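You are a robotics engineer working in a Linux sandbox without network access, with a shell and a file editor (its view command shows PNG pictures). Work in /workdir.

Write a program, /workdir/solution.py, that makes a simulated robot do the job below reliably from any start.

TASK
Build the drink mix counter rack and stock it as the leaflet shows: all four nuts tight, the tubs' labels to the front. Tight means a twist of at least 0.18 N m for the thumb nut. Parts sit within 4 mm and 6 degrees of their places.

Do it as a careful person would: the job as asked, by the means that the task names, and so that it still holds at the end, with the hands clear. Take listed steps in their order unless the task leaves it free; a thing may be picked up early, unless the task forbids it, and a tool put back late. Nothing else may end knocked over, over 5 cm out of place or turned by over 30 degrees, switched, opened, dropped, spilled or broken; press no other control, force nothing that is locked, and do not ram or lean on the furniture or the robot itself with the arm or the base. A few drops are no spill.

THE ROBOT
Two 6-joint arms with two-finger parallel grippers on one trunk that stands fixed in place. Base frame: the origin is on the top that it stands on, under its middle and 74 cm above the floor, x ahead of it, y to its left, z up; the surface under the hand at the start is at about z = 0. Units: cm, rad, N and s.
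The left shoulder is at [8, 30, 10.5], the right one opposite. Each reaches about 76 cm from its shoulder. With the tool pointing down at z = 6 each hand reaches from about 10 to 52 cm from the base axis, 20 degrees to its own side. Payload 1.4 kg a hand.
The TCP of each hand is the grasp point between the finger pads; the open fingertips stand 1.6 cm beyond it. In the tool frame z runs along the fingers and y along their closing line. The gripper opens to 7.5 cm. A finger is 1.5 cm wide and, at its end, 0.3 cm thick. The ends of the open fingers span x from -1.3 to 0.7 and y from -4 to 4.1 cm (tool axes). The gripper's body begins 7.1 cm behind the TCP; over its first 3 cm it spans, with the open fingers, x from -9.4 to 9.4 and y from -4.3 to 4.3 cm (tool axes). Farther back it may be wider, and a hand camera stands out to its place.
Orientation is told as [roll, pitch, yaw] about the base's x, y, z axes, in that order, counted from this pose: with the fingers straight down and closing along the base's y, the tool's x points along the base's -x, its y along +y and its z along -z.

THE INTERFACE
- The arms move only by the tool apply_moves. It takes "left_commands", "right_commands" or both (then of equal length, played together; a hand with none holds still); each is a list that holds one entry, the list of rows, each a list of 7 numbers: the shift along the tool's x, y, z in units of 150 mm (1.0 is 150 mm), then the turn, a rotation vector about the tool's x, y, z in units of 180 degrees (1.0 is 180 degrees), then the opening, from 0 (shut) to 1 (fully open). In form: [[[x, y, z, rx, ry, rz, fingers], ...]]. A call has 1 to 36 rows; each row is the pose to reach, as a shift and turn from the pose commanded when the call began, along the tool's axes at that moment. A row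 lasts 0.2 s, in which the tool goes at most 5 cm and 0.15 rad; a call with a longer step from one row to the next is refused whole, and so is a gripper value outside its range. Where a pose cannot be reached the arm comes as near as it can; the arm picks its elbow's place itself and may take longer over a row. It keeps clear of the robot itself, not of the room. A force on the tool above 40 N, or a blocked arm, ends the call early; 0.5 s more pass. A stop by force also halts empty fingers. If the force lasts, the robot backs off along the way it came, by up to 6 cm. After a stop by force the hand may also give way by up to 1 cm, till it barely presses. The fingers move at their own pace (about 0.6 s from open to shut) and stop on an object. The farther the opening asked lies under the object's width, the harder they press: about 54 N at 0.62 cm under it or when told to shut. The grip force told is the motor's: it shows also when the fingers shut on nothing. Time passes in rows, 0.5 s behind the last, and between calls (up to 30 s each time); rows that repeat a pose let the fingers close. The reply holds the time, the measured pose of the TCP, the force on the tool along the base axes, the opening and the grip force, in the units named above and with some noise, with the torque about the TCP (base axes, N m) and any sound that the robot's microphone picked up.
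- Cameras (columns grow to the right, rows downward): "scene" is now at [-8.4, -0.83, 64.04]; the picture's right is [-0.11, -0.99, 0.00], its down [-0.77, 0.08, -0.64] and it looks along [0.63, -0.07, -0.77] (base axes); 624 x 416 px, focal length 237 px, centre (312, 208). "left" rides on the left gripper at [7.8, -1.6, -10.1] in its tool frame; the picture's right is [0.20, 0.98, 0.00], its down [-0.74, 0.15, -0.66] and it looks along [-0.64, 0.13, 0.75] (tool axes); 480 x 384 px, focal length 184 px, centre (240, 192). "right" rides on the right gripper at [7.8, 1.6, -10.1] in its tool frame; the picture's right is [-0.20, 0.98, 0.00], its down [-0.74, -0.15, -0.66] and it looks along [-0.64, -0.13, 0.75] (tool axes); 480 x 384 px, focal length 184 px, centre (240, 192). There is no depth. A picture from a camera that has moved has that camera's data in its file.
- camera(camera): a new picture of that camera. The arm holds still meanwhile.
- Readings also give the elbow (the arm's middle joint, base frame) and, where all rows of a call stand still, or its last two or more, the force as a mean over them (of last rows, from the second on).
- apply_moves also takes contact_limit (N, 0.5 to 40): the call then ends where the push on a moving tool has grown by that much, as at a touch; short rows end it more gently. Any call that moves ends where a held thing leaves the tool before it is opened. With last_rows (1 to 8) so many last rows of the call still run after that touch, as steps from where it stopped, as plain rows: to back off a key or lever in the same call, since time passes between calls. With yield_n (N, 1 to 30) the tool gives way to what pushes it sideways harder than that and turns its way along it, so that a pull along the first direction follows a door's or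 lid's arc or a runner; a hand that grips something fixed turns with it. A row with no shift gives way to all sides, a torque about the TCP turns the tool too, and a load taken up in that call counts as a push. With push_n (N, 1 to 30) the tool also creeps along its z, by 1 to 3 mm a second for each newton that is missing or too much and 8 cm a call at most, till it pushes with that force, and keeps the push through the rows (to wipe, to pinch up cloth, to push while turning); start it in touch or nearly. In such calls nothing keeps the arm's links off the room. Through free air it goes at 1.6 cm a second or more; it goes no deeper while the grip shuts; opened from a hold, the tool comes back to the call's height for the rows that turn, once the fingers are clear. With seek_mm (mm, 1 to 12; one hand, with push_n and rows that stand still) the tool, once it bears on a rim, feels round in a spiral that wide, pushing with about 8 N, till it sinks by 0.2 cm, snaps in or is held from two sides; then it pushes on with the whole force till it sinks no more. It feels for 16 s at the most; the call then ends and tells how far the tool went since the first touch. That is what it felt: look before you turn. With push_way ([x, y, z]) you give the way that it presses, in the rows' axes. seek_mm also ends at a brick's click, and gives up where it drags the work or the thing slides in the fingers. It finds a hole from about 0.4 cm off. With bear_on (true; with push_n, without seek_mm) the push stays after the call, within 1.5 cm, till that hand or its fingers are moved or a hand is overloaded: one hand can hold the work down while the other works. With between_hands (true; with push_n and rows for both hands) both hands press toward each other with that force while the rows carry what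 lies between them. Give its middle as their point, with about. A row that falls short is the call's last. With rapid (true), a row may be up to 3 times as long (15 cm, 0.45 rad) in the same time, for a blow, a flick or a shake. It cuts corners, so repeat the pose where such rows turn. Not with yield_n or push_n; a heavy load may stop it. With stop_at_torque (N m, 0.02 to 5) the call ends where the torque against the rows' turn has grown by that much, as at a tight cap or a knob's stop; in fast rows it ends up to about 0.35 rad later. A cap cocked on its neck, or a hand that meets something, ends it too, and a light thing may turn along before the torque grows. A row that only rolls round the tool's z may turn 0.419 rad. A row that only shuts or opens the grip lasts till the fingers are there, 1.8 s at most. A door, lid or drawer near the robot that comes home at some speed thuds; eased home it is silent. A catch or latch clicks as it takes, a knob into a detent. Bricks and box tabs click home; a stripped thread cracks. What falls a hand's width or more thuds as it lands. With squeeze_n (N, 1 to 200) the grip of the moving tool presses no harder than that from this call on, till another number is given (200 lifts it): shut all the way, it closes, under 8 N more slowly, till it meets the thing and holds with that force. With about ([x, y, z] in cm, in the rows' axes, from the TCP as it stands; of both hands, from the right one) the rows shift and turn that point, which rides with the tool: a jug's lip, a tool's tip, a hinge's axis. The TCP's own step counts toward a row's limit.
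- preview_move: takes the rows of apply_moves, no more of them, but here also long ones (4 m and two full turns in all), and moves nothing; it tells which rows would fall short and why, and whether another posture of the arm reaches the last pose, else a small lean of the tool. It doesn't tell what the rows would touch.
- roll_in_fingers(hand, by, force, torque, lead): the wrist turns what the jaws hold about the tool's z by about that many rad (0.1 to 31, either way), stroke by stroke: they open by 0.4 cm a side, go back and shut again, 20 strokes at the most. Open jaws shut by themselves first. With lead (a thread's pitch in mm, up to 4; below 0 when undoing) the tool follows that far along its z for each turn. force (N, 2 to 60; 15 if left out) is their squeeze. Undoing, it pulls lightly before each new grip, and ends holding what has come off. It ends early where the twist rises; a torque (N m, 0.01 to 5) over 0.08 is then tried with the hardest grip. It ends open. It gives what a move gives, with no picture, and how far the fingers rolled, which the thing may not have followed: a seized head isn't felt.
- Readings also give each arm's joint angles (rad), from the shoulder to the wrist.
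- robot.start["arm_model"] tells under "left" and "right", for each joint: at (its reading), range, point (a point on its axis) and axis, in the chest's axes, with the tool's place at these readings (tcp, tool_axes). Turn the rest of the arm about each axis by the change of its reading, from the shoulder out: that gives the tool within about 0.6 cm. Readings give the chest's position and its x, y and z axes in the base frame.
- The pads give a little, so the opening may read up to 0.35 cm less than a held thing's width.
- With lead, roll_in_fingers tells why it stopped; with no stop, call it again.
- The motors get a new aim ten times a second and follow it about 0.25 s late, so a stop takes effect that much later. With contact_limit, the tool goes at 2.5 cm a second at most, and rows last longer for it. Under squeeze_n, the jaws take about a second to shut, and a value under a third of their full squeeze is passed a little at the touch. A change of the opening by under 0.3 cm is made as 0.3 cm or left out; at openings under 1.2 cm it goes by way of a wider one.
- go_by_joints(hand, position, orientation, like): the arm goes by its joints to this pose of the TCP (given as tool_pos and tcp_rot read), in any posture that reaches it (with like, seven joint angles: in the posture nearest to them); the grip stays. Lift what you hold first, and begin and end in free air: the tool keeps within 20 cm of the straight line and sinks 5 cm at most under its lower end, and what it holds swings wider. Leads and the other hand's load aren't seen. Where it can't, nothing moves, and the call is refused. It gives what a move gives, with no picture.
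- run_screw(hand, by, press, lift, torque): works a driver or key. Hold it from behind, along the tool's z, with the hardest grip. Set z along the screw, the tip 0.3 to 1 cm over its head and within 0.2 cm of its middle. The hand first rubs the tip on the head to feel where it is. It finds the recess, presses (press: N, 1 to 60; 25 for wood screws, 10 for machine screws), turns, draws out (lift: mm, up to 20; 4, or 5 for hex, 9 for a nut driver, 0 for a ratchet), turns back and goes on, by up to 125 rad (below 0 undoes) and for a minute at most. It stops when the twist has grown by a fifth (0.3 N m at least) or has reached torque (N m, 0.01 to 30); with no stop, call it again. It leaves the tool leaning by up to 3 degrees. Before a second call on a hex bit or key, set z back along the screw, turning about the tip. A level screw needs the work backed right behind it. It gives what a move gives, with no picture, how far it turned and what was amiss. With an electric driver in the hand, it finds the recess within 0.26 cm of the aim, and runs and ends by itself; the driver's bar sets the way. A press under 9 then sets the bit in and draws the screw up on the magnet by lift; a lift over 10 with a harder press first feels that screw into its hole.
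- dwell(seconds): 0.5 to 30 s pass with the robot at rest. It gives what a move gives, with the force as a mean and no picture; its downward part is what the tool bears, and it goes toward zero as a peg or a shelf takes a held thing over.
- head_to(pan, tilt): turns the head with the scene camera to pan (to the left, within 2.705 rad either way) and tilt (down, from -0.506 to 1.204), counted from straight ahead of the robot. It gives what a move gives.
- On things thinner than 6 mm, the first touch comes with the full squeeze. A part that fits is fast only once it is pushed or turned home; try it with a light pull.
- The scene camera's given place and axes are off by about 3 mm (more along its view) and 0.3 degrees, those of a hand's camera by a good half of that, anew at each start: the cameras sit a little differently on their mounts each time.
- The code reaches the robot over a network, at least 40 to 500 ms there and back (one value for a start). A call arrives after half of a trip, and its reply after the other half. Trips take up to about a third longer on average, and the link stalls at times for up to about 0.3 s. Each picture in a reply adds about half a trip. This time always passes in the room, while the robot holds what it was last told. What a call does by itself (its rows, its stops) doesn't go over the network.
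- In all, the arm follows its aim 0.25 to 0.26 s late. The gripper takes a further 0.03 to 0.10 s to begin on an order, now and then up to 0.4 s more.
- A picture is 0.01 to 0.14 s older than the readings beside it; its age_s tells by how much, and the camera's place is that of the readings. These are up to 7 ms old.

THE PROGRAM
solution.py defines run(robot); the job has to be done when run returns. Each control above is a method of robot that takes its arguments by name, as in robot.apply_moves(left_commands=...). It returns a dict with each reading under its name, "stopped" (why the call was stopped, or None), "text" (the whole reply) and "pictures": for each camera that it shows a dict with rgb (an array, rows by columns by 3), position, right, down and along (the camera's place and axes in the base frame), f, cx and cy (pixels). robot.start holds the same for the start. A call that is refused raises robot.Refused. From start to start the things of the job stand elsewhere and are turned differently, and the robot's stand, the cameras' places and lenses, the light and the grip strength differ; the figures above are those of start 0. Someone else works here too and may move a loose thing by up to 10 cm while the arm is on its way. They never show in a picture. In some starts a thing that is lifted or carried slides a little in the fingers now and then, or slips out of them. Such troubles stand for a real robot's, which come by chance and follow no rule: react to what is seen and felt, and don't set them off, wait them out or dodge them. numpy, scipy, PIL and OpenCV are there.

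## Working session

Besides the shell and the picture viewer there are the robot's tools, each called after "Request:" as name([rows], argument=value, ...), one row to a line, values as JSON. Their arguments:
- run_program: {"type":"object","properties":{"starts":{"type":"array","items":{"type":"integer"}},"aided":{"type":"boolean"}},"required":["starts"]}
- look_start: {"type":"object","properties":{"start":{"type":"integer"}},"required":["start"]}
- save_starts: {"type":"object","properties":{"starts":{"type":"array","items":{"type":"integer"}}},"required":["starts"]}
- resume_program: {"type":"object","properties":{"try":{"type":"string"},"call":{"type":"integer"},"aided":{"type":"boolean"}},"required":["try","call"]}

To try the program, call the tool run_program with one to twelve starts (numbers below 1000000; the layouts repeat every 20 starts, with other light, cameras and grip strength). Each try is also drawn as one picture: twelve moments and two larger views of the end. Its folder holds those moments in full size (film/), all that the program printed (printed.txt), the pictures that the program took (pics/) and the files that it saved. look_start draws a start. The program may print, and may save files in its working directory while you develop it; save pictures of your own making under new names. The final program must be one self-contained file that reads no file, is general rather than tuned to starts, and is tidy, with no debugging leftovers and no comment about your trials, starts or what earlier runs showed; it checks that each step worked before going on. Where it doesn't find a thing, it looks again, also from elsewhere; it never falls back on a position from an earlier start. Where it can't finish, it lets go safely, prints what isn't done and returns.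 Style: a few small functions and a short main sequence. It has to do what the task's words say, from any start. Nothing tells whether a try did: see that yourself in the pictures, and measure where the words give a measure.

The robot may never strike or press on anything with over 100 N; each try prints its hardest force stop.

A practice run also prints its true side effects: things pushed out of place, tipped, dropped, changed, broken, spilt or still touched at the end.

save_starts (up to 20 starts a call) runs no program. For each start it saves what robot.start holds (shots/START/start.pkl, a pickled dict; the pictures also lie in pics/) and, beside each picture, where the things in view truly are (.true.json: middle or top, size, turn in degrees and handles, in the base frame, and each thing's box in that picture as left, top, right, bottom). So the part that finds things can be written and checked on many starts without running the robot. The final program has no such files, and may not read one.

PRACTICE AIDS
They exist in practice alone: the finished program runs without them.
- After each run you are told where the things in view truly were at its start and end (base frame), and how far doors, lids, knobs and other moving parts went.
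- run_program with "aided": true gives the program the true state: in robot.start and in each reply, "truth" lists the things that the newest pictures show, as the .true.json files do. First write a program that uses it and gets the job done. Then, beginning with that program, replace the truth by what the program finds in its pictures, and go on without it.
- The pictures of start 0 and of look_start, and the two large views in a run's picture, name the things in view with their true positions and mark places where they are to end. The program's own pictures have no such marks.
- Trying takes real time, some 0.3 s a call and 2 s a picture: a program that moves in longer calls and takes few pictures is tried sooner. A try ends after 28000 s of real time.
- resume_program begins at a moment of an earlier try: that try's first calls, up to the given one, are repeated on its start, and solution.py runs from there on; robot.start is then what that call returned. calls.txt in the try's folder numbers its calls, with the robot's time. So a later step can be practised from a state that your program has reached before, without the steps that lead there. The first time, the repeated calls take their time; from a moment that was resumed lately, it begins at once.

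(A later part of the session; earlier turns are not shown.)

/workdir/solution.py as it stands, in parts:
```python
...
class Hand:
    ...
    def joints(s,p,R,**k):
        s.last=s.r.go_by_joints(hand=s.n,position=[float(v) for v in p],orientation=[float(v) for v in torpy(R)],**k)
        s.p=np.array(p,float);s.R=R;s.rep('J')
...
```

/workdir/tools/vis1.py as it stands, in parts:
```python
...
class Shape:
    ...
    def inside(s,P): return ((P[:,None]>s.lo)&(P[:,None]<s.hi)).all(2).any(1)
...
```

View /workdir/view/a.png

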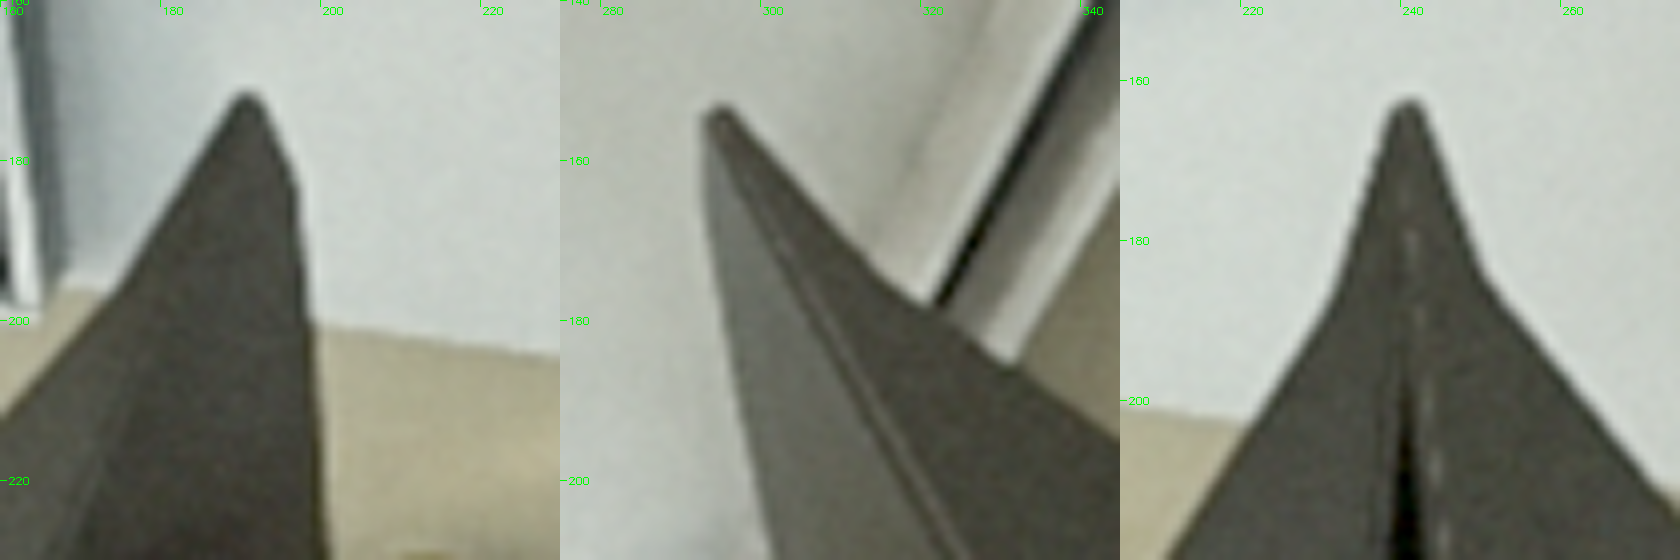

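```bash
cd /workdir; mkdir -p src
cat > src/a_shapes.py <<'E'
"""Builds the drink mix counter rack and stocks it.

Lengths are in cm and angles in rad; a pose is a 4 x 4 matrix, a twist is (shift, turn). One Kalman filter holds
the calibration of arms and cameras and the poses of all parts; every picture updates it by the parts' edges.
"""
import itertools

import cv2
import numpy as np
from scipy.sparse.csgraph import dijkstra
from scipy.spatial.transform import Rotation

DEG = np.pi / 180
RANDOM = np.random.default_rng(0)
norm = np.linalg.norm


class Trouble(Exception):
    """A step did not work."""


# ---------------------------------------------------------------- poses

def pose(axes=np.eye(3), place=(0, 0, 0)):
    T = np.eye(4)
    T[:3, :3], T[:3, 3] = axes, place
    return T


def shift(x=0, y=0, z=0):
    return pose(place=(x, y, z))


def turn(x=0, y=0, z=0):
    return pose(Rotation.from_rotvec([x, y, z]).as_matrix())


def planar(x, y, yaw, z=0):
    return shift(x, y, z) @ turn(z=yaw)


def inv(T):
    return pose(T[:3, :3].T, -T[:3, :3].T @ T[:3, 3])


def carry(T, points):
    return np.asarray(points, float) @ T[:3, :3].T + T[:3, 3]


def from_twist(v):
    return shift(*v[:3]) @ turn(*v[3:])


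def to_twist(T):
    return np.r_[T[:3, 3], Rotation.from_matrix(T[:3, :3]).as_rotvec()]


def between(A, B, part):
    return A @ from_twist(part * to_twist(inv(A) @ B))


def cross_matrix(v):
    return np.cross(np.eye(3), v)


def adjoint(T):
    """Turns a twist in T's axes into one in the outer frame."""
    R = T[:3, :3]
    return np.block([[R, cross_matrix(T[:3, 3]) @ R], [np.zeros((3, 3)), R]])


def yaw_of(T):
    return np.arctan2(T[1, 0], T[0, 0])


def lean_of(T):
    return np.arccos(np.clip(T[2, 2], -1, 1))


def wrap(angle):
    return (angle + np.pi) % (2 * np.pi) - np.pi


def spread(cm, degrees):
    """Six standard deviations from one or three for the shift and one or three for the turn."""
    return np.r_[np.broadcast_to(cm, 3), np.broadcast_to(degrees, 3) * DEG]


DOWN = pose(np.diag([-1.0, 1, -1]))


def pointing(place, yaw, pitch=0.0, roll=0.0):
    """A tool pose: fingers down, the camera's side away from `yaw`, tips swung toward `yaw` by `pitch`."""
    return shift(*place) @ turn(z=yaw) @ turn(x=roll) @ turn(y=-pitch) @ DOWN


# ---------------------------------------------------------------- the parts' shapes

class Shape:
    """Boxes (x, y, z ranges), upright rounds (x, y, radius, bottom, top) and hole rims (x, y, radius, z)."""

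    def __init__(self, boxes=(), rounds=(), rims=()):
        boxes = np.array(boxes, float).reshape(-1, 3, 2)
        self.low, self.high = boxes.min(2), boxes.max(2)
        self.rounds = list(rounds)
        circles = [*rims, *[(x, y, r, z) for x, y, r, *ends in rounds if r > 0.5 for z in ends]]
        pieces = [*self.box_edges(), *[piece for circle in circles for piece in self.circle_edges(*circle)]]
        self.middles, self.halves = np.array(pieces).transpose(1, 0, 2)
        self.centre = (self.middles.min(0) + self.middles.max(0)) / 2
        self.radius = norm(self.middles - self.centre, axis=1).max() + 0.5

    def box_edges(self):
        """Short pieces (middle, half vector) of those box edges that are edges of the whole."""
        for low, high, axis in [(l, h, a) for l, h in zip(self.low, self.high) for a in range(3)]:
            along, u, v = np.roll(np.eye(3), -axis, 0)
            size = high - low
            count = max(1, round(size[axis]))
            half = along * size / count / 2
            around = np.array([[t * half + 0.02 * (i * u + j * v) for i in (-1, 1) for j in (-1, 1)]
                               for t in (-0.7, 0.7)])
            for i, j, k in itertools.product((0, 1), (0, 1), range(count)):
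                middle = low + size * (i * u + j * v) + half * (2 * k + 1)
                probes = (middle + around)[:, :, None]
                filled = ((probes > self.low) & (probes < self.high)).all(3).any(2).sum(1)
                if (filled % 2).all():
                    yield middle, half

    @staticmethod
    def circle_edges(x, y, r, z):
        count = 24 if r > 1 else 12
        for a in np.arange(count) * 2 * np.pi / count:
            yield (x + r * np.cos(a), y + r * np.sin(a), z), np.array([-np.sin(a), np.cos(a), 0]) * r * np.pi / count

    def edges(self, eye):
        """All edge pieces, with the rounds' outlines as they show from the eye."""
        middles, halves = [self.middles], [self.halves]
        for x, y, r, bottom, top in self.rounds:
            away = eye[:2] - (x, y)
            sides = np.arctan2(away[1], away[0]) + np.array([-1, 1]) * np.arccos(min(1, r / norm(away)))
            count = max(2, round(top - bottom + 1))
            heights = bottom + (np.arange(count) + 0.5) / count * (top - bottom)
            middles.append([(x + r * np.cos(a), y + r * np.sin(a), z) for a in sides for z in heights])
            halves.append([(0, 0, (top - bottom) / count / 2)] * (2 * count))
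        return np.concatenate(middles), np.concatenate(halves)

    def hides(self, eye, points, skin=0.015):
        """Which points the shape hides from the eye."""
        rays = points - eye
        rays[abs(rays) < 1e-9] = 1e-9
        a, b = (self.low + skin - eye) / rays[:, None], (self.high - skin - eye) / rays[:, None]
        enter, leave = np.minimum(a, b).max(2), np.maximum(a, b).min(2)
        hidden = ((enter < leave) & (enter < 1) & (leave > 0)).any(1)
        for x, y, r, bottom, top in self.rounds:
            start = eye[:2] - (x, y)
            square, mixed = (rays[:, :2] ** 2).sum(1), rays[:, :2] @ start
            root = np.sqrt(np.maximum(mixed ** 2 - square * (start @ start - (r - 2 * skin) ** 2), 0))
            a, b = (bottom + skin - eye[2]) / rays[:, 2], (top - skin - eye[2]) / rays[:, 2]
            enter = np.maximum((-mixed - root) / square, np.minimum(a, b))
            leave = np.minimum((-mixed + root) / square, np.maximum(a, b))
            hidden |= (enter < leave) & (enter < 1) & (leave > 0)
        return hidden

    def distance(self, points):
        """From each point to the shape; below zero inside."""
        gaps = [np.maximum(low - points, points - high) for low, high in zip(self.low, self.high)]
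        gaps += [np.c_[norm(points[:, :2] - (x, y), axis=1) - r, np.maximum(bottom - points[:, 2], points[:, 2] - top)]
                 for x, y, r, bottom, top in self.rounds]
        return np.min([norm(np.maximum(g, 0), axis=1) + np.minimum(g.max(1), 0) for g in gaps], axis=0)

    def outline(self, spacing=1.2):
        """Points along the edges, thinned out."""
        _, chosen = np.unique(np.round(self.middles / spacing), axis=0, return_index=True)
        return self.middles[chosen]


# The rack's axes: x across it, y from the orange front edge to the back, z up. Origins lie in the bottom faces.
SPAN = 10.7
PLATE, CHANNEL_TOP, CHANNEL_Y = 1.0, 2.6, 0.25
STEPS = {"lower": (-4.5, 4.45), "upper": (2.9, 10.35)}
STUD = 1.65
SLOT_Y, SLOT_BOTTOM, POST_TOP = 7.6, 16.4, 19.4
SHELF_FLOOR, POCKET = 0.4, 5.35
NOTCH, SIGN_HEIGHT = 1.8, 7.2
NUT_HEIGHT, TUB_HEIGHT = 1.5, 6.2
BAR = (-0.6, 0.6)

SHAPES = {
    "base": Shape([[(-12.5, 12.5), (-9.25, 9.75), (0, PLATE)], [(-12.35, 12.35), (-9.75, -9.25), (0, 0.8)]]
                  + [[(x + side * 0.73, x + side * 1.07), (-8.7, 9.2), (0.5, CHANNEL_TOP)]
                     for x in (-SPAN, SPAN) for side in (-1, 1)]
                  + [[(x - 1.07, x + 1.07), ends, (0.5, CHANNEL_TOP)]
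                     for x in (-SPAN, SPAN) for ends in ((-8.72, -8.37), (8.87, 9.22))]),
    "frame": Shape([[BAR, (-8.5, 8.5), (0, 2.5)], [BAR, (-8.5, 1.1), (0, STEPS["lower"][1])],
                    [BAR, (-0.7, 1.1), (0, STEPS["upper"][1])], [BAR, (-0.7, 8.5), (8.55, STEPS["upper"][1])],
                    [BAR, (6.75, 8.5), (0, SLOT_BOTTOM)], [BAR, (6.75, 7.35), (0, POST_TOP)],
                    [BAR, (7.87, 8.5), (0, POST_TOP)]],
                   rounds=[(0, y, 0.25, z, z + STUD) for y, z in STEPS.values()]),
    "shelf": Shape([[(-12.5, 12.5), (-2.8, 2.8), (0, SHELF_FLOOR)]]
                   + [[(-8.45, 8.45), (side * 2.45, side * 2.8), (0, 1.78)] for side in (-1, 1)]
                   + [[(x - 0.14, x + 0.14), (-2.7, 2.7), (0, 1.12)] for x in (-8, -2.7, 2.7, 8)],
                   rims=[(x, 0, 0.34, SHELF_FLOOR) for x in (-SPAN, SPAN)]),
    "sign": Shape([[(-12.5, 12.5), (-0.2, 0.2), (NOTCH, SIGN_HEIGHT)], [(-9.75, 9.75), (-0.2, 0.2), (0, SIGN_HEIGHT)]]),
    "nut": Shape(rounds=[(0, 0, 1.27, 0.55, NUT_HEIGHT), (0, 0, 0.67, 0, 0.55)], rims=[(0, 0, 0.28, NUT_HEIGHT)]),
    "tub": Shape(rounds=[(0, 0, 1.95, 0, 4.5), (0, 0, 2.13, 4.5, TUB_HEIGHT)]),
    "holder": Shape([[(-7.05, 7.05), (-9.45, 9.45), (0, PLATE)]]
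                    + [[(x + side * gap, x + side * (gap + 0.6)), (-8.35, 8.35), (0, 2.6)]
                       for x, gap in ((-5.2, 0.37), (0, 0.78), (5.2, 0.78)) for side in (-1, 1)]),
}
E
cat > src/b_belief.py <<'E'


# ---------------------------------------------------------------- what is known, and how well

class Belief:
    """The filter's covariance. Each member keeps its own mean, and has `slots`, `mean` and `nudge`."""

    def __init__(self):
        self.cov = np.zeros((0, 0))
        self.members = []

    def join(self, member, sigma):
        first = len(self.cov)
        self.cov = np.pad(self.cov, (0, len(sigma)))
        self.members.append(member)
        slots = np.arange(first, len(self.cov))
        self.loosen(slots, sigma)
        return slots

    def loosen(self, slots, sigma, keep=1.0):
        self.cov[slots] *= np.reshape(keep, (-1, 1))
        self.cov[:, slots] *= keep
        self.cov[slots, slots] += np.square(sigma)

    def means(self):
        return [member.mean for member in self.members]

    def set_means(self, means, change=None):
        for member, mean in zip(self.members, means):
            member.mean = mean
            if change is not None:
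                member.nudge(change[member.slots])

    def measure(self, H, surprise, sigma):
        gain = self.cov @ H.T @ np.linalg.inv(H @ self.cov @ H.T + np.diag(np.square(sigma)))
        self.set_means(self.means(), gain @ surprise)
        self.shrink(gain @ H @ self.cov)

    def shrink(self, amount):
        self.cov -= (amount + amount.T) / 2


class Thing:
    """A part, whose pose is kept in its parent's frame: the table's (None), a hand's or another part's."""

    def __init__(self, belief, kind, local, sigma, parent=None, flavour=None):
        self.belief, self.kind, self.flavour, self.parent = belief, kind, flavour, parent
        self.shape, self.mean = SHAPES[kind], local
        self.slots = belief.join(self, sigma)
        self.placed = False

    def __str__(self):
        return f"{self.flavour} {self.kind}" if self.flavour else self.kind

    def nudge(self, change):
        if change.any():
            self.mean = self.mean @ from_twist(change)

    def pose(self):
        return self.parent.pose() @ self.mean if self.parent else self.mean

    def place(self):
        return self.pose()[:3, 3]

    def jacobian(self):
        J = self.parent.jacobian() if self.parent else np.zeros((6, len(self.belief.cov)))
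        J[:, self.slots] += adjoint(self.pose())
        return J

    def relative_jacobian(self, other):
        """How this part's twist against another member, in its own axes, hangs on the filter's state."""
        return adjoint(inv(self.pose())) @ (self.jacobian() - (other.jacobian() if other else 0))

    def rides_on(self, other):
        return self is other or isinstance(self.parent, Thing) and self.parent.rides_on(other) or self.parent is other

    def attach(self, parent):
        change = np.eye(len(self.belief.cov))
        change[self.slots] = self.relative_jacobian(parent)
        self.belief.cov = change @ self.belief.cov @ change.T
        self.mean = inv(parent.pose()) @ self.pose() if parent else self.pose()
        self.parent = parent

    def loosen(self, sigma):
        self.belief.loosen(self.slots, sigma)

    def put(self, parent, local, sigma):
        """Forgets where it was."""
        self.parent, self.mean = parent, local
        self.belief.loosen(self.slots, sigma, keep=0.0)

    def pin(self, local, sigma):
        """Tells the filter where it must lie; a sigma may be huge where nothing is known."""
        H = np.zeros((6, len(self.belief.cov)))
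        H[:, self.slots] = np.eye(6)
        self.belief.measure(H, to_twist(inv(self.mean) @ local), sigma)


class Head:
    """The scene camera, a little off its given pose."""

    def __init__(self, belief):
        self.belief, self.mean, self.given = belief, np.zeros(6), np.eye(4)
        self.slots = belief.join(self, spread((0.3, 0.3, 0.5), 0.3))

    def nudge(self, change):
        self.mean = self.mean + change

    def camera_pose(self):
        return self.given @ from_twist(self.mean)

    def camera_jacobian(self):
        J = np.zeros((6, len(self.belief.cov)))
        J[:, self.slots] = adjoint(self.camera_pose())
        return J


# ---------------------------------------------------------------- pictures

def given_pose(picture):
    axes = Rotation.from_matrix(np.array([picture["right"], picture["down"], picture["along"]]).T)
    return pose(axes.as_matrix(), picture["position"])


class Lens:
    def __init__(self, picture):
        self.focal = picture["f"]
        self.centre = np.array([picture["cx"], picture["cy"]]) - 0.5
        self.height, self.width = picture["rgb"].shape[:2]

    def project(self, points):
        return points[..., :2] / np.maximum(points[..., 2:], 0.5) * self.focal + self.centre

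    def rays(self, pixels):
        pixels = np.atleast_2d(pixels)
        return np.c_[(pixels - self.centre) / self.focal, np.ones(len(pixels))]

    def index(self, pixels):
        whole = np.rint(pixels).astype(int)
        return np.clip(whole[..., 1], 0, self.height - 1), np.clip(whole[..., 0], 0, self.width - 1)

    def open_part(self, hulls=()):
        """A mask of the picture without its border and without the hulls (points in the camera's frame)."""
        mask = np.zeros((self.height, self.width), np.uint8)
        for hull in hulls:
            cv2.fillConvexPoly(mask, cv2.convexHull(np.rint(self.project(hull)).astype(np.int32)), 1)
        mask = cv2.dilate(mask, np.ones((7, 7)))
        mask[:3] = mask[-3:] = mask[:, :3] = mask[:, -3:] = 1
        return mask == 0


class View(Lens):
    """A picture, ready for looking up edges."""
    BINS = 12

    def __init__(self, picture, owner, hulls=()):
        super().__init__(picture)
        self.owner, self.free, self.rgb = owner, self.open_part(hulls), picture["rgb"]
        self.smooth = cv2.GaussianBlur(self.rgb.astype(np.float32), (0, 0), 0.6)
        gain = 19 / (cv2.GaussianBlur(self.smooth.mean(2), (0, 0), 4)[..., None] + 50)
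        self.slope_x, self.slope_y = cv2.Sobel(self.smooth, -1, 1, 0) * gain, cv2.Sobel(self.smooth, -1, 0, 1) * gain
        self.edge_maps = None

    def edge_distance(self, pixels, tangents):
        """How far each pixel lies from an edge that runs along its tangent."""
        if self.edge_maps is None:
            x, y = self.slope_x, self.slope_y
            xx, xy, yy = (cv2.GaussianBlur((a * b).mean(2), (0, 0), 0.7) for a, b in ((x, x), (x, y), (y, y)))
            angle, size = np.arctan2(2 * xy, xx - yy) / 2, 10 * np.sqrt(np.hypot(xx - yy, 2 * xy))
            edges = cv2.Canny((size * np.cos(angle)).astype(np.int16), (size * np.sin(angle)).astype(np.int16),
                              30, 60, L2gradient=True) > 0
            alike = [edges & self.free & (abs(np.sin(angle - k * np.pi / self.BINS)) < 0.25) for k in range(self.BINS)]
            self.edge_maps = np.array([cv2.distanceTransform(np.uint8(~e), cv2.DIST_L2, 3) for e in alike])
        bins = np.rint(np.arctan2(tangents[..., 0], -tangents[..., 1]) * self.BINS / np.pi).astype(int) % self.BINS
        return self.edge_maps[(bins, *self.index(pixels))]

    def mismatch(self, pixels, tangents, cap):
        """From 0 to 1: how badly each set of edge pieces (the last axis) fits the picture."""
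        cost = np.minimum(self.edge_distance(pixels, tangents) / cap, 1)
        return np.where(self.free[self.index(pixels)], cost, 0.65).mean(-1)

    def nearest_edges(self, pixels, tangents, reach):
        """For each edge piece: its normal, the way along that to an edge of the picture, and a weight."""
        normals = np.c_[-tangents[:, 1], tangents[:, 0]] / norm(tangents, axis=1)[:, None]
        steps = np.arange(-reach - 0.5, reach + 0.6, 0.5)
        probes = (pixels[:, None, None] + steps[:, None, None] * normals[:, None, None]
                  + np.array([[-0.75], [-0.25], [0.25], [0.75]]) * tangents[:, None, None])
        probes = probes.astype(np.float32).reshape(len(pixels), -1, 2)
        slope = sum(cv2.remap(part, probes, None, cv2.INTER_CUBIC) * normals[:, k, None, None]
                    for k, part in enumerate((self.slope_x, self.slope_y)))
        size = np.sqrt((slope.reshape(len(pixels), -1, 4, 3).mean(2) ** 2).mean(2))
        before, at, after = size[:, :-2], size[:, 1:-1], size[:, 2:]
        merit = (at > before) * (at >= after) * (at > 2.5) * at / (at + 12) * np.exp(-1.5 * (steps[1:-1] / reach) ** 2)
        best = np.arange(len(pixels)), merit.argmax(1)
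        found = merit[best] > 0
        bend = np.minimum(before[best] - 2 * at[best] + after[best], -1e-6)
        way = steps[best[1] + 1] + 0.25 * (before[best] - after[best]) / bend
        return normals, way * found, found * at[best] / (at[best] + 8)


def hidden(eye, points, solids, balls):
    """Which points lie behind one of the solids (shape, pose) or balls (x, y, z, radius)."""
    rays = points - eye
    length = norm(rays, axis=1)
    centres = np.r_[balls[:, :3], np.reshape([carry(T, shape.centre) for shape, T in solids], (-1, 3))] - eye
    radii = np.r_[balls[:, 3], [shape.radius for shape, _ in solids]]
    along = np.clip(rays @ centres.T / length[:, None], 0, length[:, None])
    pierced = (centres ** 2).sum(1) - 2 * along * (rays @ centres.T) / length[:, None] + along ** 2 < radii ** 2
    result = pierced[:, :len(balls)].any(1)
    for (shape, T), near in zip(solids, pierced[:, len(balls):].T):
        near = near & ~result
        if near.any():
            result[near] = shape.hides(carry(inv(T), eye), carry(inv(T), points[near]))
    return result


class Sighting:
    """The edge pieces of one part that a view should show."""

    def __init__(self, view, thing, solids, balls):
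        self.view, self.thing = view, thing
        T, eye = thing.pose(), view.owner.camera_pose()[:3, 3]
        self.middles, self.halves = thing.shape.edges(carry(inv(T), eye))
        self.update()
        shown = view.free[view.index(self.pixels)] & (self.points[:, 2] > 3) & (norm(self.tangents, axis=1) > 0.4)
        if shown.any():
            shown[shown] = ~hidden(eye, carry(T, self.middles[shown]), solids, balls)
        self.middles, self.halves, self.count = self.middles[shown], self.halves[shown], shown.sum()
        self.update()
        self.quality = 0.0

    def update(self):
        """Projects the pieces, and finds how their pixels go with a twist of the part."""
        M = inv(self.view.owner.camera_pose()) @ self.thing.pose()
        self.points = carry(M, self.middles)
        self.pixels = self.view.project(self.points)
        self.tangents = self.view.project(carry(M, self.middles + self.halves)) - self.pixels
        depth = np.maximum(self.points[:, 2], 0.5)[:, None, None]
        by_shift = (M[:2, :3] - self.points[:, :2, None] / depth * M[2, :3]) * self.view.focal / depth
        self.flow = np.concatenate([by_shift, np.cross(self.middles[:, None], by_shift)], axis=2)

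    def by_state(self):
        return adjoint(inv(self.thing.pose())) @ (self.thing.jacobian() - self.view.owner.camera_jacobian())

    def doubt(self):
        """The expected error of the projection, in pixels."""
        H = self.by_state()
        return np.sqrt(np.einsum("nij,jk,nik->n", self.flow, H @ self.thing.belief.cov @ H.T, self.flow).mean())


def anneal(cost, samples, sigma, cap, rounds=7, crowd=1500):
    """Narrows the samples down to the one of least cost(samples, cap); cap is in pixels and shrinks."""
    for k in range(rounds):
        best = samples[np.argsort(cost(samples, max(2.5, cap * 0.72 ** k)))[:crowd // 40]]
        noise = RANDOM.normal(size=(crowd, len(sigma))) * sigma * 0.35 * 0.66 ** k
        samples = np.r_[best, best[RANDOM.integers(len(best), size=crowd)] + noise]
    return best[0]


def coarse_fit(belief, sightings):
    """The likely change of state that lays the sightings best on the picture's edges."""
    view, H = sightings[0].view, np.vstack([s.by_state() for s in sightings])
    values, vectors = np.linalg.eigh(H @ belief.cov @ H.T)
    useful = values > 1e-10
    root = vectors[:, useful] * np.sqrt(values[useful])
    flow = np.concatenate([s.flow @ root[6 * k:6 * k + 6] for k, s in enumerate(sightings)])
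    some = RANDOM.permutation(len(flow))[:160]
    pixels, tangents = (np.concatenate([getattr(s, name) for s in sightings])[some] for name in ("pixels", "tangents"))
    left, sizes, right = np.linalg.svd(flow[some].reshape(-1, root.shape[1]), full_matrices=False)
    modes = (left * sizes)[:, :7].T

    def cost(z, cap):
        return view.mismatch(pixels + (z @ modes).reshape(len(z), -1, 2), tangents, cap) + 0.003 * (z ** 2).sum(1)

    sigma = np.ones(len(modes))
    z = anneal(cost, RANDOM.normal(size=(5000, len(modes))) * 1.3, sigma, min(14, 2 + sizes[0] / np.sqrt(len(some))))
    return belief.cov @ H.T @ (vectors[:, useful] / np.sqrt(values[useful])) @ right[:7].T @ z


def fit(belief, sight, things, needed=0.5):
    """Updates the filter by the edges of these things, if they show where they may be. `sight` makes a Sighting."""
    before, change = belief.means(), np.zeros(len(belief.cov))
    sightings = [s for s in map(sight, things) if s.count >= 10]
    if sightings and np.mean([s.doubt() for s in sightings]) > 1.3:
        change = coarse_fit(belief, sightings)
    for stage, reach in enumerate((3, 3, 2, 2, 1.5, 1.5)):
        belief.set_means(before, change)
        if stage in (0, 3):
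            sightings = [s for s in map(sight, things) if s.count >= 10]
        if not sightings:
            break
        for s in sightings:
            s.update()
        H = np.vstack([s.by_state() for s in sightings])
        slop = np.diag(np.concatenate([spread(0.02, 0.02 / s.thing.shape.radius / DEG) for s in sightings]) ** 2)
        prior, so_far = H @ belief.cov @ H.T + slop, H @ change
        edges = [s.view.nearest_edges(s.pixels, s.tangents, reach) for s in sightings]
        step = np.zeros(len(H))
        for _ in range(4):
            information, pull = np.zeros_like(prior), np.zeros(len(H))
            for k, (s, (normals, way, weight)) in enumerate(zip(sightings, edges)):
                own, J = slice(6 * k, 6 * k + 6), np.einsum("ni,nij->nj", normals, s.flow)
                miss = way - J @ step[own]
                s.quality = np.mean((weight > 0) & (abs(miss) < 0.8))
                weight = 1.5 * weight / (1 + (miss / (0.3 * reach)) ** 2) * (stage < 3 or s.quality > 0.8 * needed)
                information[own, own], pull[own] = J.T * weight @ J, J.T * weight @ way
            blend = np.linalg.inv(np.eye(len(H)) + information @ prior)
            force = blend @ (pull + information @ so_far)
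            step = prior @ force - so_far
        change = belief.cov @ H.T @ force
    if sightings and np.average([s.quality for s in sightings], weights=[s.count for s in sightings]) >= needed:
        belief.set_means(before, change)
        belief.shrink(belief.cov @ H.T @ blend @ information @ H @ belief.cov)
    else:
        belief.set_means(before)
        for s in sightings:
            s.quality = min(s.quality, needed - 0.01)
    return {s.thing: s for s in sightings}
E
cat > src/c_arm.py <<'E'


# ---------------------------------------------------------------- the arms

JOINTS = [0, 1, 3, 4, 5, 6]
FRICTION = np.array([0.18, 0.5, 0.4, 0.2, 0.2, 0.2]) * DEG
FULL_GAP, TIP = 7.5, 1.6
FINGER_HULL = np.array([(x, y, TIP + 0.05) for x in (-0.7, 0.7) for y in (0, 0.3)]
                       + [(x, y, z) for x in (-2.6, 0.9) for y in (0, 2.6) for z in (-5.6, -6.5)])
BODY_HULL = np.array([(x, y, z) for x in (-1, 1.4) for y in (-6.6, 6.6) for z in (-6.6, -11)] + [(2, 0, -12.5)])
FINGER_BALLS = np.array([(x, y, z, r) for y, z, r in ((0.25, 1.25, 0.33), (0.35, 0.3, 0.42), (0.5, -0.9, 0.55))
                         for x in (-0.38, 0.38)] + [(0, 0.8, -2.5, 1.0), (0, 1.1, -4, 1.4), (0, 1.3, -5.8, 1.8)])
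BODY_BALLS = np.array([(x, y, -9, 2.2) for x in (-1.5, 1.5) for y in (-3, 0, 3)]
                      + [(0, 0, -12.5, 3.3), (0, 0, -15.5, 3.3), (4.5, 0, -12.5, 1.8)])


class Arm:
    """An arm's kinematics, its calibration and its moves.

    The calibration is: the twists of its foot and of its camera's mount, and for each joint an offset, sag by
    gravity's torque, play taken up by gravity, play taken up by the last motion, and a passing remainder.
    """
    FOOT, MOUNT, TERMS, PASSING = slice(0, 6), slice(6, 12), slice(12, 42), slice(36, 42)
    REMAINDER = np.array([0.06, 0.04, 0.04, 0.08, 0.08, 0.1]) * DEG

    def __init__(self, robot, belief, side):
        self.robot, self.belief, self.side, self.sign = robot, belief, side, 1 if side == "left" else -1
        start = robot.start
        model, chest = start["arm_model"][side], pose(np.array(start["chest axes"]).T, start["chest position"])
        self.home, self.limits = np.array(model["at"])[JOINTS], np.array(model["range"])[JOINTS]
        self.pivots = carry(chest, model["point"])[JOINTS]
        self.axes = np.array(model["axis"])[JOINTS] @ chest[:3, :3].T
        self.axes /= norm(self.axes, axis=1)[:, None]
        self.screws = np.zeros((6, 4, 4))
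        for screw, axis, pivot in zip(self.screws, self.axes, self.pivots):
            screw[:3, :3], screw[:3, 3] = cross_matrix(axis), np.cross(pivot, axis)
        self.tool = chest @ pose(Rotation.from_matrix(np.array(model["tool_axes"]).T).as_matrix(), model["tcp"])
        self.lens = Lens(start["pictures"][side])
        self.mount = inv(self.read_pose(start)) @ given_pose(start["pictures"][side])
        self.mean = np.zeros(42)
        self.slots = belief.join(self, np.r_[
            spread((1.2, 0.8, 0.5), (0.6, 0.8, 0.3)), spread(0.18, 0.2), np.array([1, 1, 1.2, 2.5, 2, 4]) * DEG,
            np.array([0, 0.1, 0.15, 0.8, 1, 0]) * DEG, np.array([0, 0, 0, 0.15, 0.15, 0]) * DEG,
            np.array([0.1, 0.02, 0.02, 0.03, 0.04, 0.06]) * DEG, self.REMAINDER])
        self.q, self.lead, self.drift = self.home, np.zeros(6), np.zeros(6)
        self.opening, self.held = FULL_GAP, None
        self.read(start)

    # kinematics

    def links(self, Q):
        """For each row of joint angles, how each link has moved from home."""
        angle = (np.atleast_2d(Q) - self.home)[..., None, None]
        moves = np.eye(4) + np.sin(angle) * self.screws + (1 - np.cos(angle)) * (self.screws @ self.screws)
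        for k in range(1, 6):
            moves[:, k] = moves[:, k - 1] @ moves[:, k]
        return moves

    def nominal(self, Q):
        return self.links(Q)[:, 5] @ self.tool

    def joint_lines(self, moves):
        turned = moves[..., :3, :3]
        return ((turned @ self.pivots[..., None])[..., 0] + moves[..., :3, 3], (turned @ self.axes[..., None])[..., 0])

    def error_terms(self, Q, drift=0.0):
        """What the joints' five kinds of error are proportional to."""
        moves = self.links(Q)
        points, axes = self.joint_lines(moves)
        masses = np.stack([(points[:, 1] + points[:, 2]) / 2, (points[:, 2] + points[:, 3]) / 2, points[:, 3],
                           points[:, 4], (moves[:, 5] @ self.tool @ [0, 0, -10, 1])[:, :3]], 1)
        borne = np.triu(np.ones((6, 5)), -1) * [1.3, 1.0, 0.4, 0.4, 0.7]
        levers = borne @ masses - borne.sum(1)[:, None] * points
        torque = (np.cross(levers, [0, 0, -0.098]) * axes).sum(2)
        ones = np.ones_like(torque)
        return np.stack([ones, torque, np.tanh(torque / 0.1), ones * drift, ones], 1)

    def joint_errors(self, Q, drift=0.0):
        return (self.error_terms(Q, drift) * self.mean[self.TERMS].reshape(5, 6)).sum(1)

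    def foot(self):
        at = shift(*self.pivots[0])
        return at @ from_twist(self.mean[self.FOOT]) @ inv(at)

    def true_links(self, Q, drift=0.0):
        return self.foot() @ self.links(Q + self.joint_errors(Q, drift))

    def pose(self):
        return self.true_links(self.q, self.drift)[0, 5] @ self.tool

    def jacobian(self):
        J = np.zeros((6, 42))
        points, axes = self.joint_lines(self.true_links(self.q, self.drift))
        by_joint = np.r_[np.cross(points[0], axes[0]).T, axes[0].T]
        J[:, self.FOOT] = adjoint(self.foot() @ shift(*self.pivots[0]))
        J[:, self.TERMS] = np.tile(by_joint, 5) * self.error_terms(self.q, self.drift).ravel()
        whole = np.zeros((6, len(self.belief.cov)))
        whole[:, self.slots] = J
        return whole

    def true_mount(self):
        return self.mount @ from_twist(self.mean[self.MOUNT])

    def camera_pose(self):
        return self.pose() @ self.true_mount()

    def camera_jacobian(self):
        J = self.jacobian()
        J[:, self.slots[self.MOUNT]] = adjoint(self.camera_pose())
        return J

    def nudge(self, change):
        self.mean = self.mean + change

    def solve_nominal(self, targets, seed=None):
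        """Joint angles for the nominal arm, and whether they reach the targets."""
        if seed is None:
            wrist = targets[:, :2, 3] - 17 * targets[:, :2, 2] - self.pivots[0, :2]
            bearing = np.arctan2(wrist[:, 1], wrist[:, 0])
            Q = np.tile([0, 0.3, 1.5, 1.0, np.pi / 2, 0], (len(targets), 1))
            Q[:, 0] = bearing * self.axes[0, 2]
            Q[:, 5] = wrap(np.arctan2(-targets[:, 0, 1], targets[:, 1, 1]) - bearing) * self.sign
        else:
            Q = np.tile(seed, (len(targets), 1))
        for _ in range(18):
            moves = self.links(Q)
            T, (points, axes) = moves[:, 5] @ self.tool, self.joint_lines(moves)
            miss = np.c_[targets[:, :3, 3] - T[:, :3, 3],
                         15 * Rotation.from_matrix(targets[:, :3, :3] @ T[:, :3, :3].transpose(0, 2, 1)).as_rotvec()]
            if abs(miss).max() < 1e-4:
                break
            J = np.concatenate([np.cross(axes, T[:, None, :3, 3] - points), 15 * axes], 2)
            step = np.linalg.solve(J @ J.transpose(0, 2, 1) + 0.05 * np.eye(6), J @ miss[..., None])[..., 0]
            Q = Q + step / np.maximum(1, abs(step).max(1, keepdims=True) / 0.5)
        return wrap(Q), abs(miss).max(1) < 0.02

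    def solve(self, targets, seed=None):
        """Motor angles for true tool poses, and each one's room to the joints' ends (below 0: out of reach)."""
        Q, reached = self.solve_nominal(inv(self.foot()) @ np.reshape(targets, (-1, 4, 4)), seed)
        Q = Q - self.joint_errors(Q - self.joint_errors(Q))
        low, high = self.limits.T + [[0, 0, 0.15, 0, 0.3, 0], [0, 0, 0, 0, -0.3, 0]]
        return Q, np.where(reached, np.minimum(Q - low, high - Q).min(1), -1)

    def balls(self, Q, gap):
        """Balls (x, y, z, radius) that stand for the arm, for each row of angles. The fingers' come last."""
        moves = self.true_links(np.atleast_2d(Q))
        points, _ = self.joint_lines(moves)
        shoulder, elbow, wrist = points[:, 1], points[:, 2], points[:, 3]
        forearm = elbow + moves[:, 2, :3, :3] @ self.forearm_offset()
        limbs = [(shoulder + t * (elbow - shoulder), 4.2) for t in (0, 0.25, 0.5, 0.75)] + [(elbow, 5.5)]
        limbs += [(forearm + t * (wrist - forearm), 4.0) for t in (0, 0.2, 0.4, 0.6, 0.8, 1)] + [(points[:, 4], 3.8)]
        fingers = FINGER_BALLS + [0, gap / 2, 0, 0]
        hand = np.r_[BODY_BALLS, [(*self.mount[:3, 3], 2.2)], fingers, fingers * [-1, -1, 1, 1]]
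        T = moves[:, 5] @ self.tool
        centres = np.concatenate([np.stack([p for p, _ in limbs], 1),
                                  hand[:, :3] @ T[:, :3, :3].transpose(0, 2, 1) + T[:, None, :3, 3]], 1)
        radii = np.r_[[r for _, r in limbs], hand[:, 3]]
        return np.concatenate([centres, np.broadcast_to(radii[:, None], (len(T), len(radii), 1))], 2)

    def forearm_offset(self):
        """The forearm begins 6 cm beside the elbow's axis."""
        along = self.pivots[3] - self.pivots[2]
        return carry(turn(*self.axes[2] * -76 * DEG), 6 * along / norm(along))

    def hulls(self, gap):
        """The gripper as its own camera sees it."""
        finger = FINGER_HULL + [0, gap / 2, 0]
        return [carry(inv(self.true_mount()), hull) for hull in (finger, finger * [1, -1, 1], BODY_HULL)]

    # readings

    def read_pose(self, reply):
        axes = Rotation.from_euler("xyz", reply[self.side + "_tcp_rot"]).as_matrix()
        return pose(axes, reply[self.side + "_tool_pos"]) @ DOWN

    def read(self, reply):
        self.reply, self.gap = reply, reply[self.side + "_finger_gap"]
        self.note_pose(self.read_pose(reply), np.array(reply[self.side + "_joint angles"])[JOINTS])

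    def note_pose(self, T, seed):
        q = self.solve_nominal(T[None], seed)[0][0]
        went, self.q = q - self.q, q
        self.lead = self.lead - went
        self.drift = np.clip(self.drift + went / (0.1 * DEG), -1, 1)
        keep = np.exp(-0.02 - abs(went).max() / 0.1)
        self.mean = np.r_[self.mean[:36], self.mean[self.PASSING] * keep]
        self.belief.loosen(self.slots[self.PASSING], self.REMAINDER * np.sqrt(1 - keep ** 2), keep)

    def force(self):
        return np.array(self.reply.get(self.side + "_mean force", self.reply[self.side + "_ft_force"]))

    # moves

    def send(self, aims, **options):
        """One call with a row for each set of commanded angles; returns why it was stopped, or None."""
        origin = inv(self.nominal(self.q + self.lead)[0])
        rows = [[*to_twist(origin @ T) / ([15] * 3 + [np.pi] * 3), self.opening / FULL_GAP] for T in self.nominal(aims)]
        reply = self.robot.apply_moves(**{self.side + "_commands": [np.array(rows).tolist()]}, **options)
        self.lead = aims[-1] - self.q
        self.read(reply)
        if reply["stopped"] or "push_n" in options:
            self.lead = np.zeros(6)
        return reply["stopped"]

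    def follow(self, path, free=True, **options):
        """Goes through the motor angles of the path, a row each, leading each joint by its friction."""
        aims, last, lead = [], self.q, self.lead
        for q in path:
            going = abs(q - last) > 0.025 * DEG
            lead = np.where(going, np.sign(q - last) * FRICTION, lead)
            last = np.where(going, q, last)
            aims.append(last + lead)
        for rows in np.array_split(np.array(aims), (len(aims) + 35) // 36):
            before = self.q
            stopped = self.send(rows, **options)
            if stopped:
                return stopped
        if free:
            self.lead = np.where(abs(self.q - before) > 0.1 * DEG, np.clip(self.lead, -FRICTION, FRICTION), self.lead)
            self.lead = np.where(abs(self.q - before) > 2 * DEG, lead, self.lead)
        return None

    def travel(self, corners, speed):
        """Goes along straight lines in joint space, gently starting and stopping, at `speed` cm a row."""
        corners = np.array([self.q, *corners])
        fine = np.concatenate([np.linspace(a, b, 30) for a, b in zip(corners, corners[1:])])
        T = self.nominal(fine)
        turns = (Rotation.from_matrix(T[:-1, :3, :3]).inv() * Rotation.from_matrix(T[1:, :3, :3])).magnitude()
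        effort = np.r_[0, np.cumsum(np.maximum(norm(np.diff(T[:, :3, 3], axis=0), axis=1) / speed, turns / 0.115))]
        count = int(effort[-1]) + 3
        pace = np.minimum(1, np.minimum(np.arange(1, count + 1), np.arange(count, 0, -1)) / 2.5)
        marks = np.cumsum(pace) / pace.sum() * effort[-1]
        return self.follow(np.array([np.interp(marks, effort, column) for column in fine.T]).T)

    def line(self, target, step=1.0, turn_step=0.1):
        """Motor angles along the straight way to a true pose."""
        here = self.pose()
        way = to_twist(inv(here) @ target)
        count = int(max(norm(way[:3]) / step, norm(way[3:]) / turn_step)) + 1
        Q, room = self.solve([between(here, target, k / count) for k in range(count + 1)], self.q)
        if room[-1] < -0.03:
            raise Trouble(f"the {self.side} hand cannot reach that far")
        return Q[1:] + (self.q - Q[0])

    def slide(self, target, step=1.0, **options):
        return self.follow(self.line(target, step), **options)

    def miss(self, target, lever=8.0):
        way = to_twist(inv(self.pose()) @ target)
        return np.hypot(norm(way[:3]), lever * norm(way[3:]))

    def settle(self, target, within=0.06, lever=8.0):
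        """Corrects the pose till it is that near to the target, or four times."""
        for _ in range(4):
            if self.miss(target, lever) > within:
                self.slide(target)

    def grip(self, gap, force=200):
        self.opening = min(gap, FULL_GAP)
        self.send([self.q + self.lead], squeeze_n=force)

    def rest(self, seconds=0.5):
        self.read(self.robot.dwell(seconds=seconds))
E
```

```text
(no output)
```

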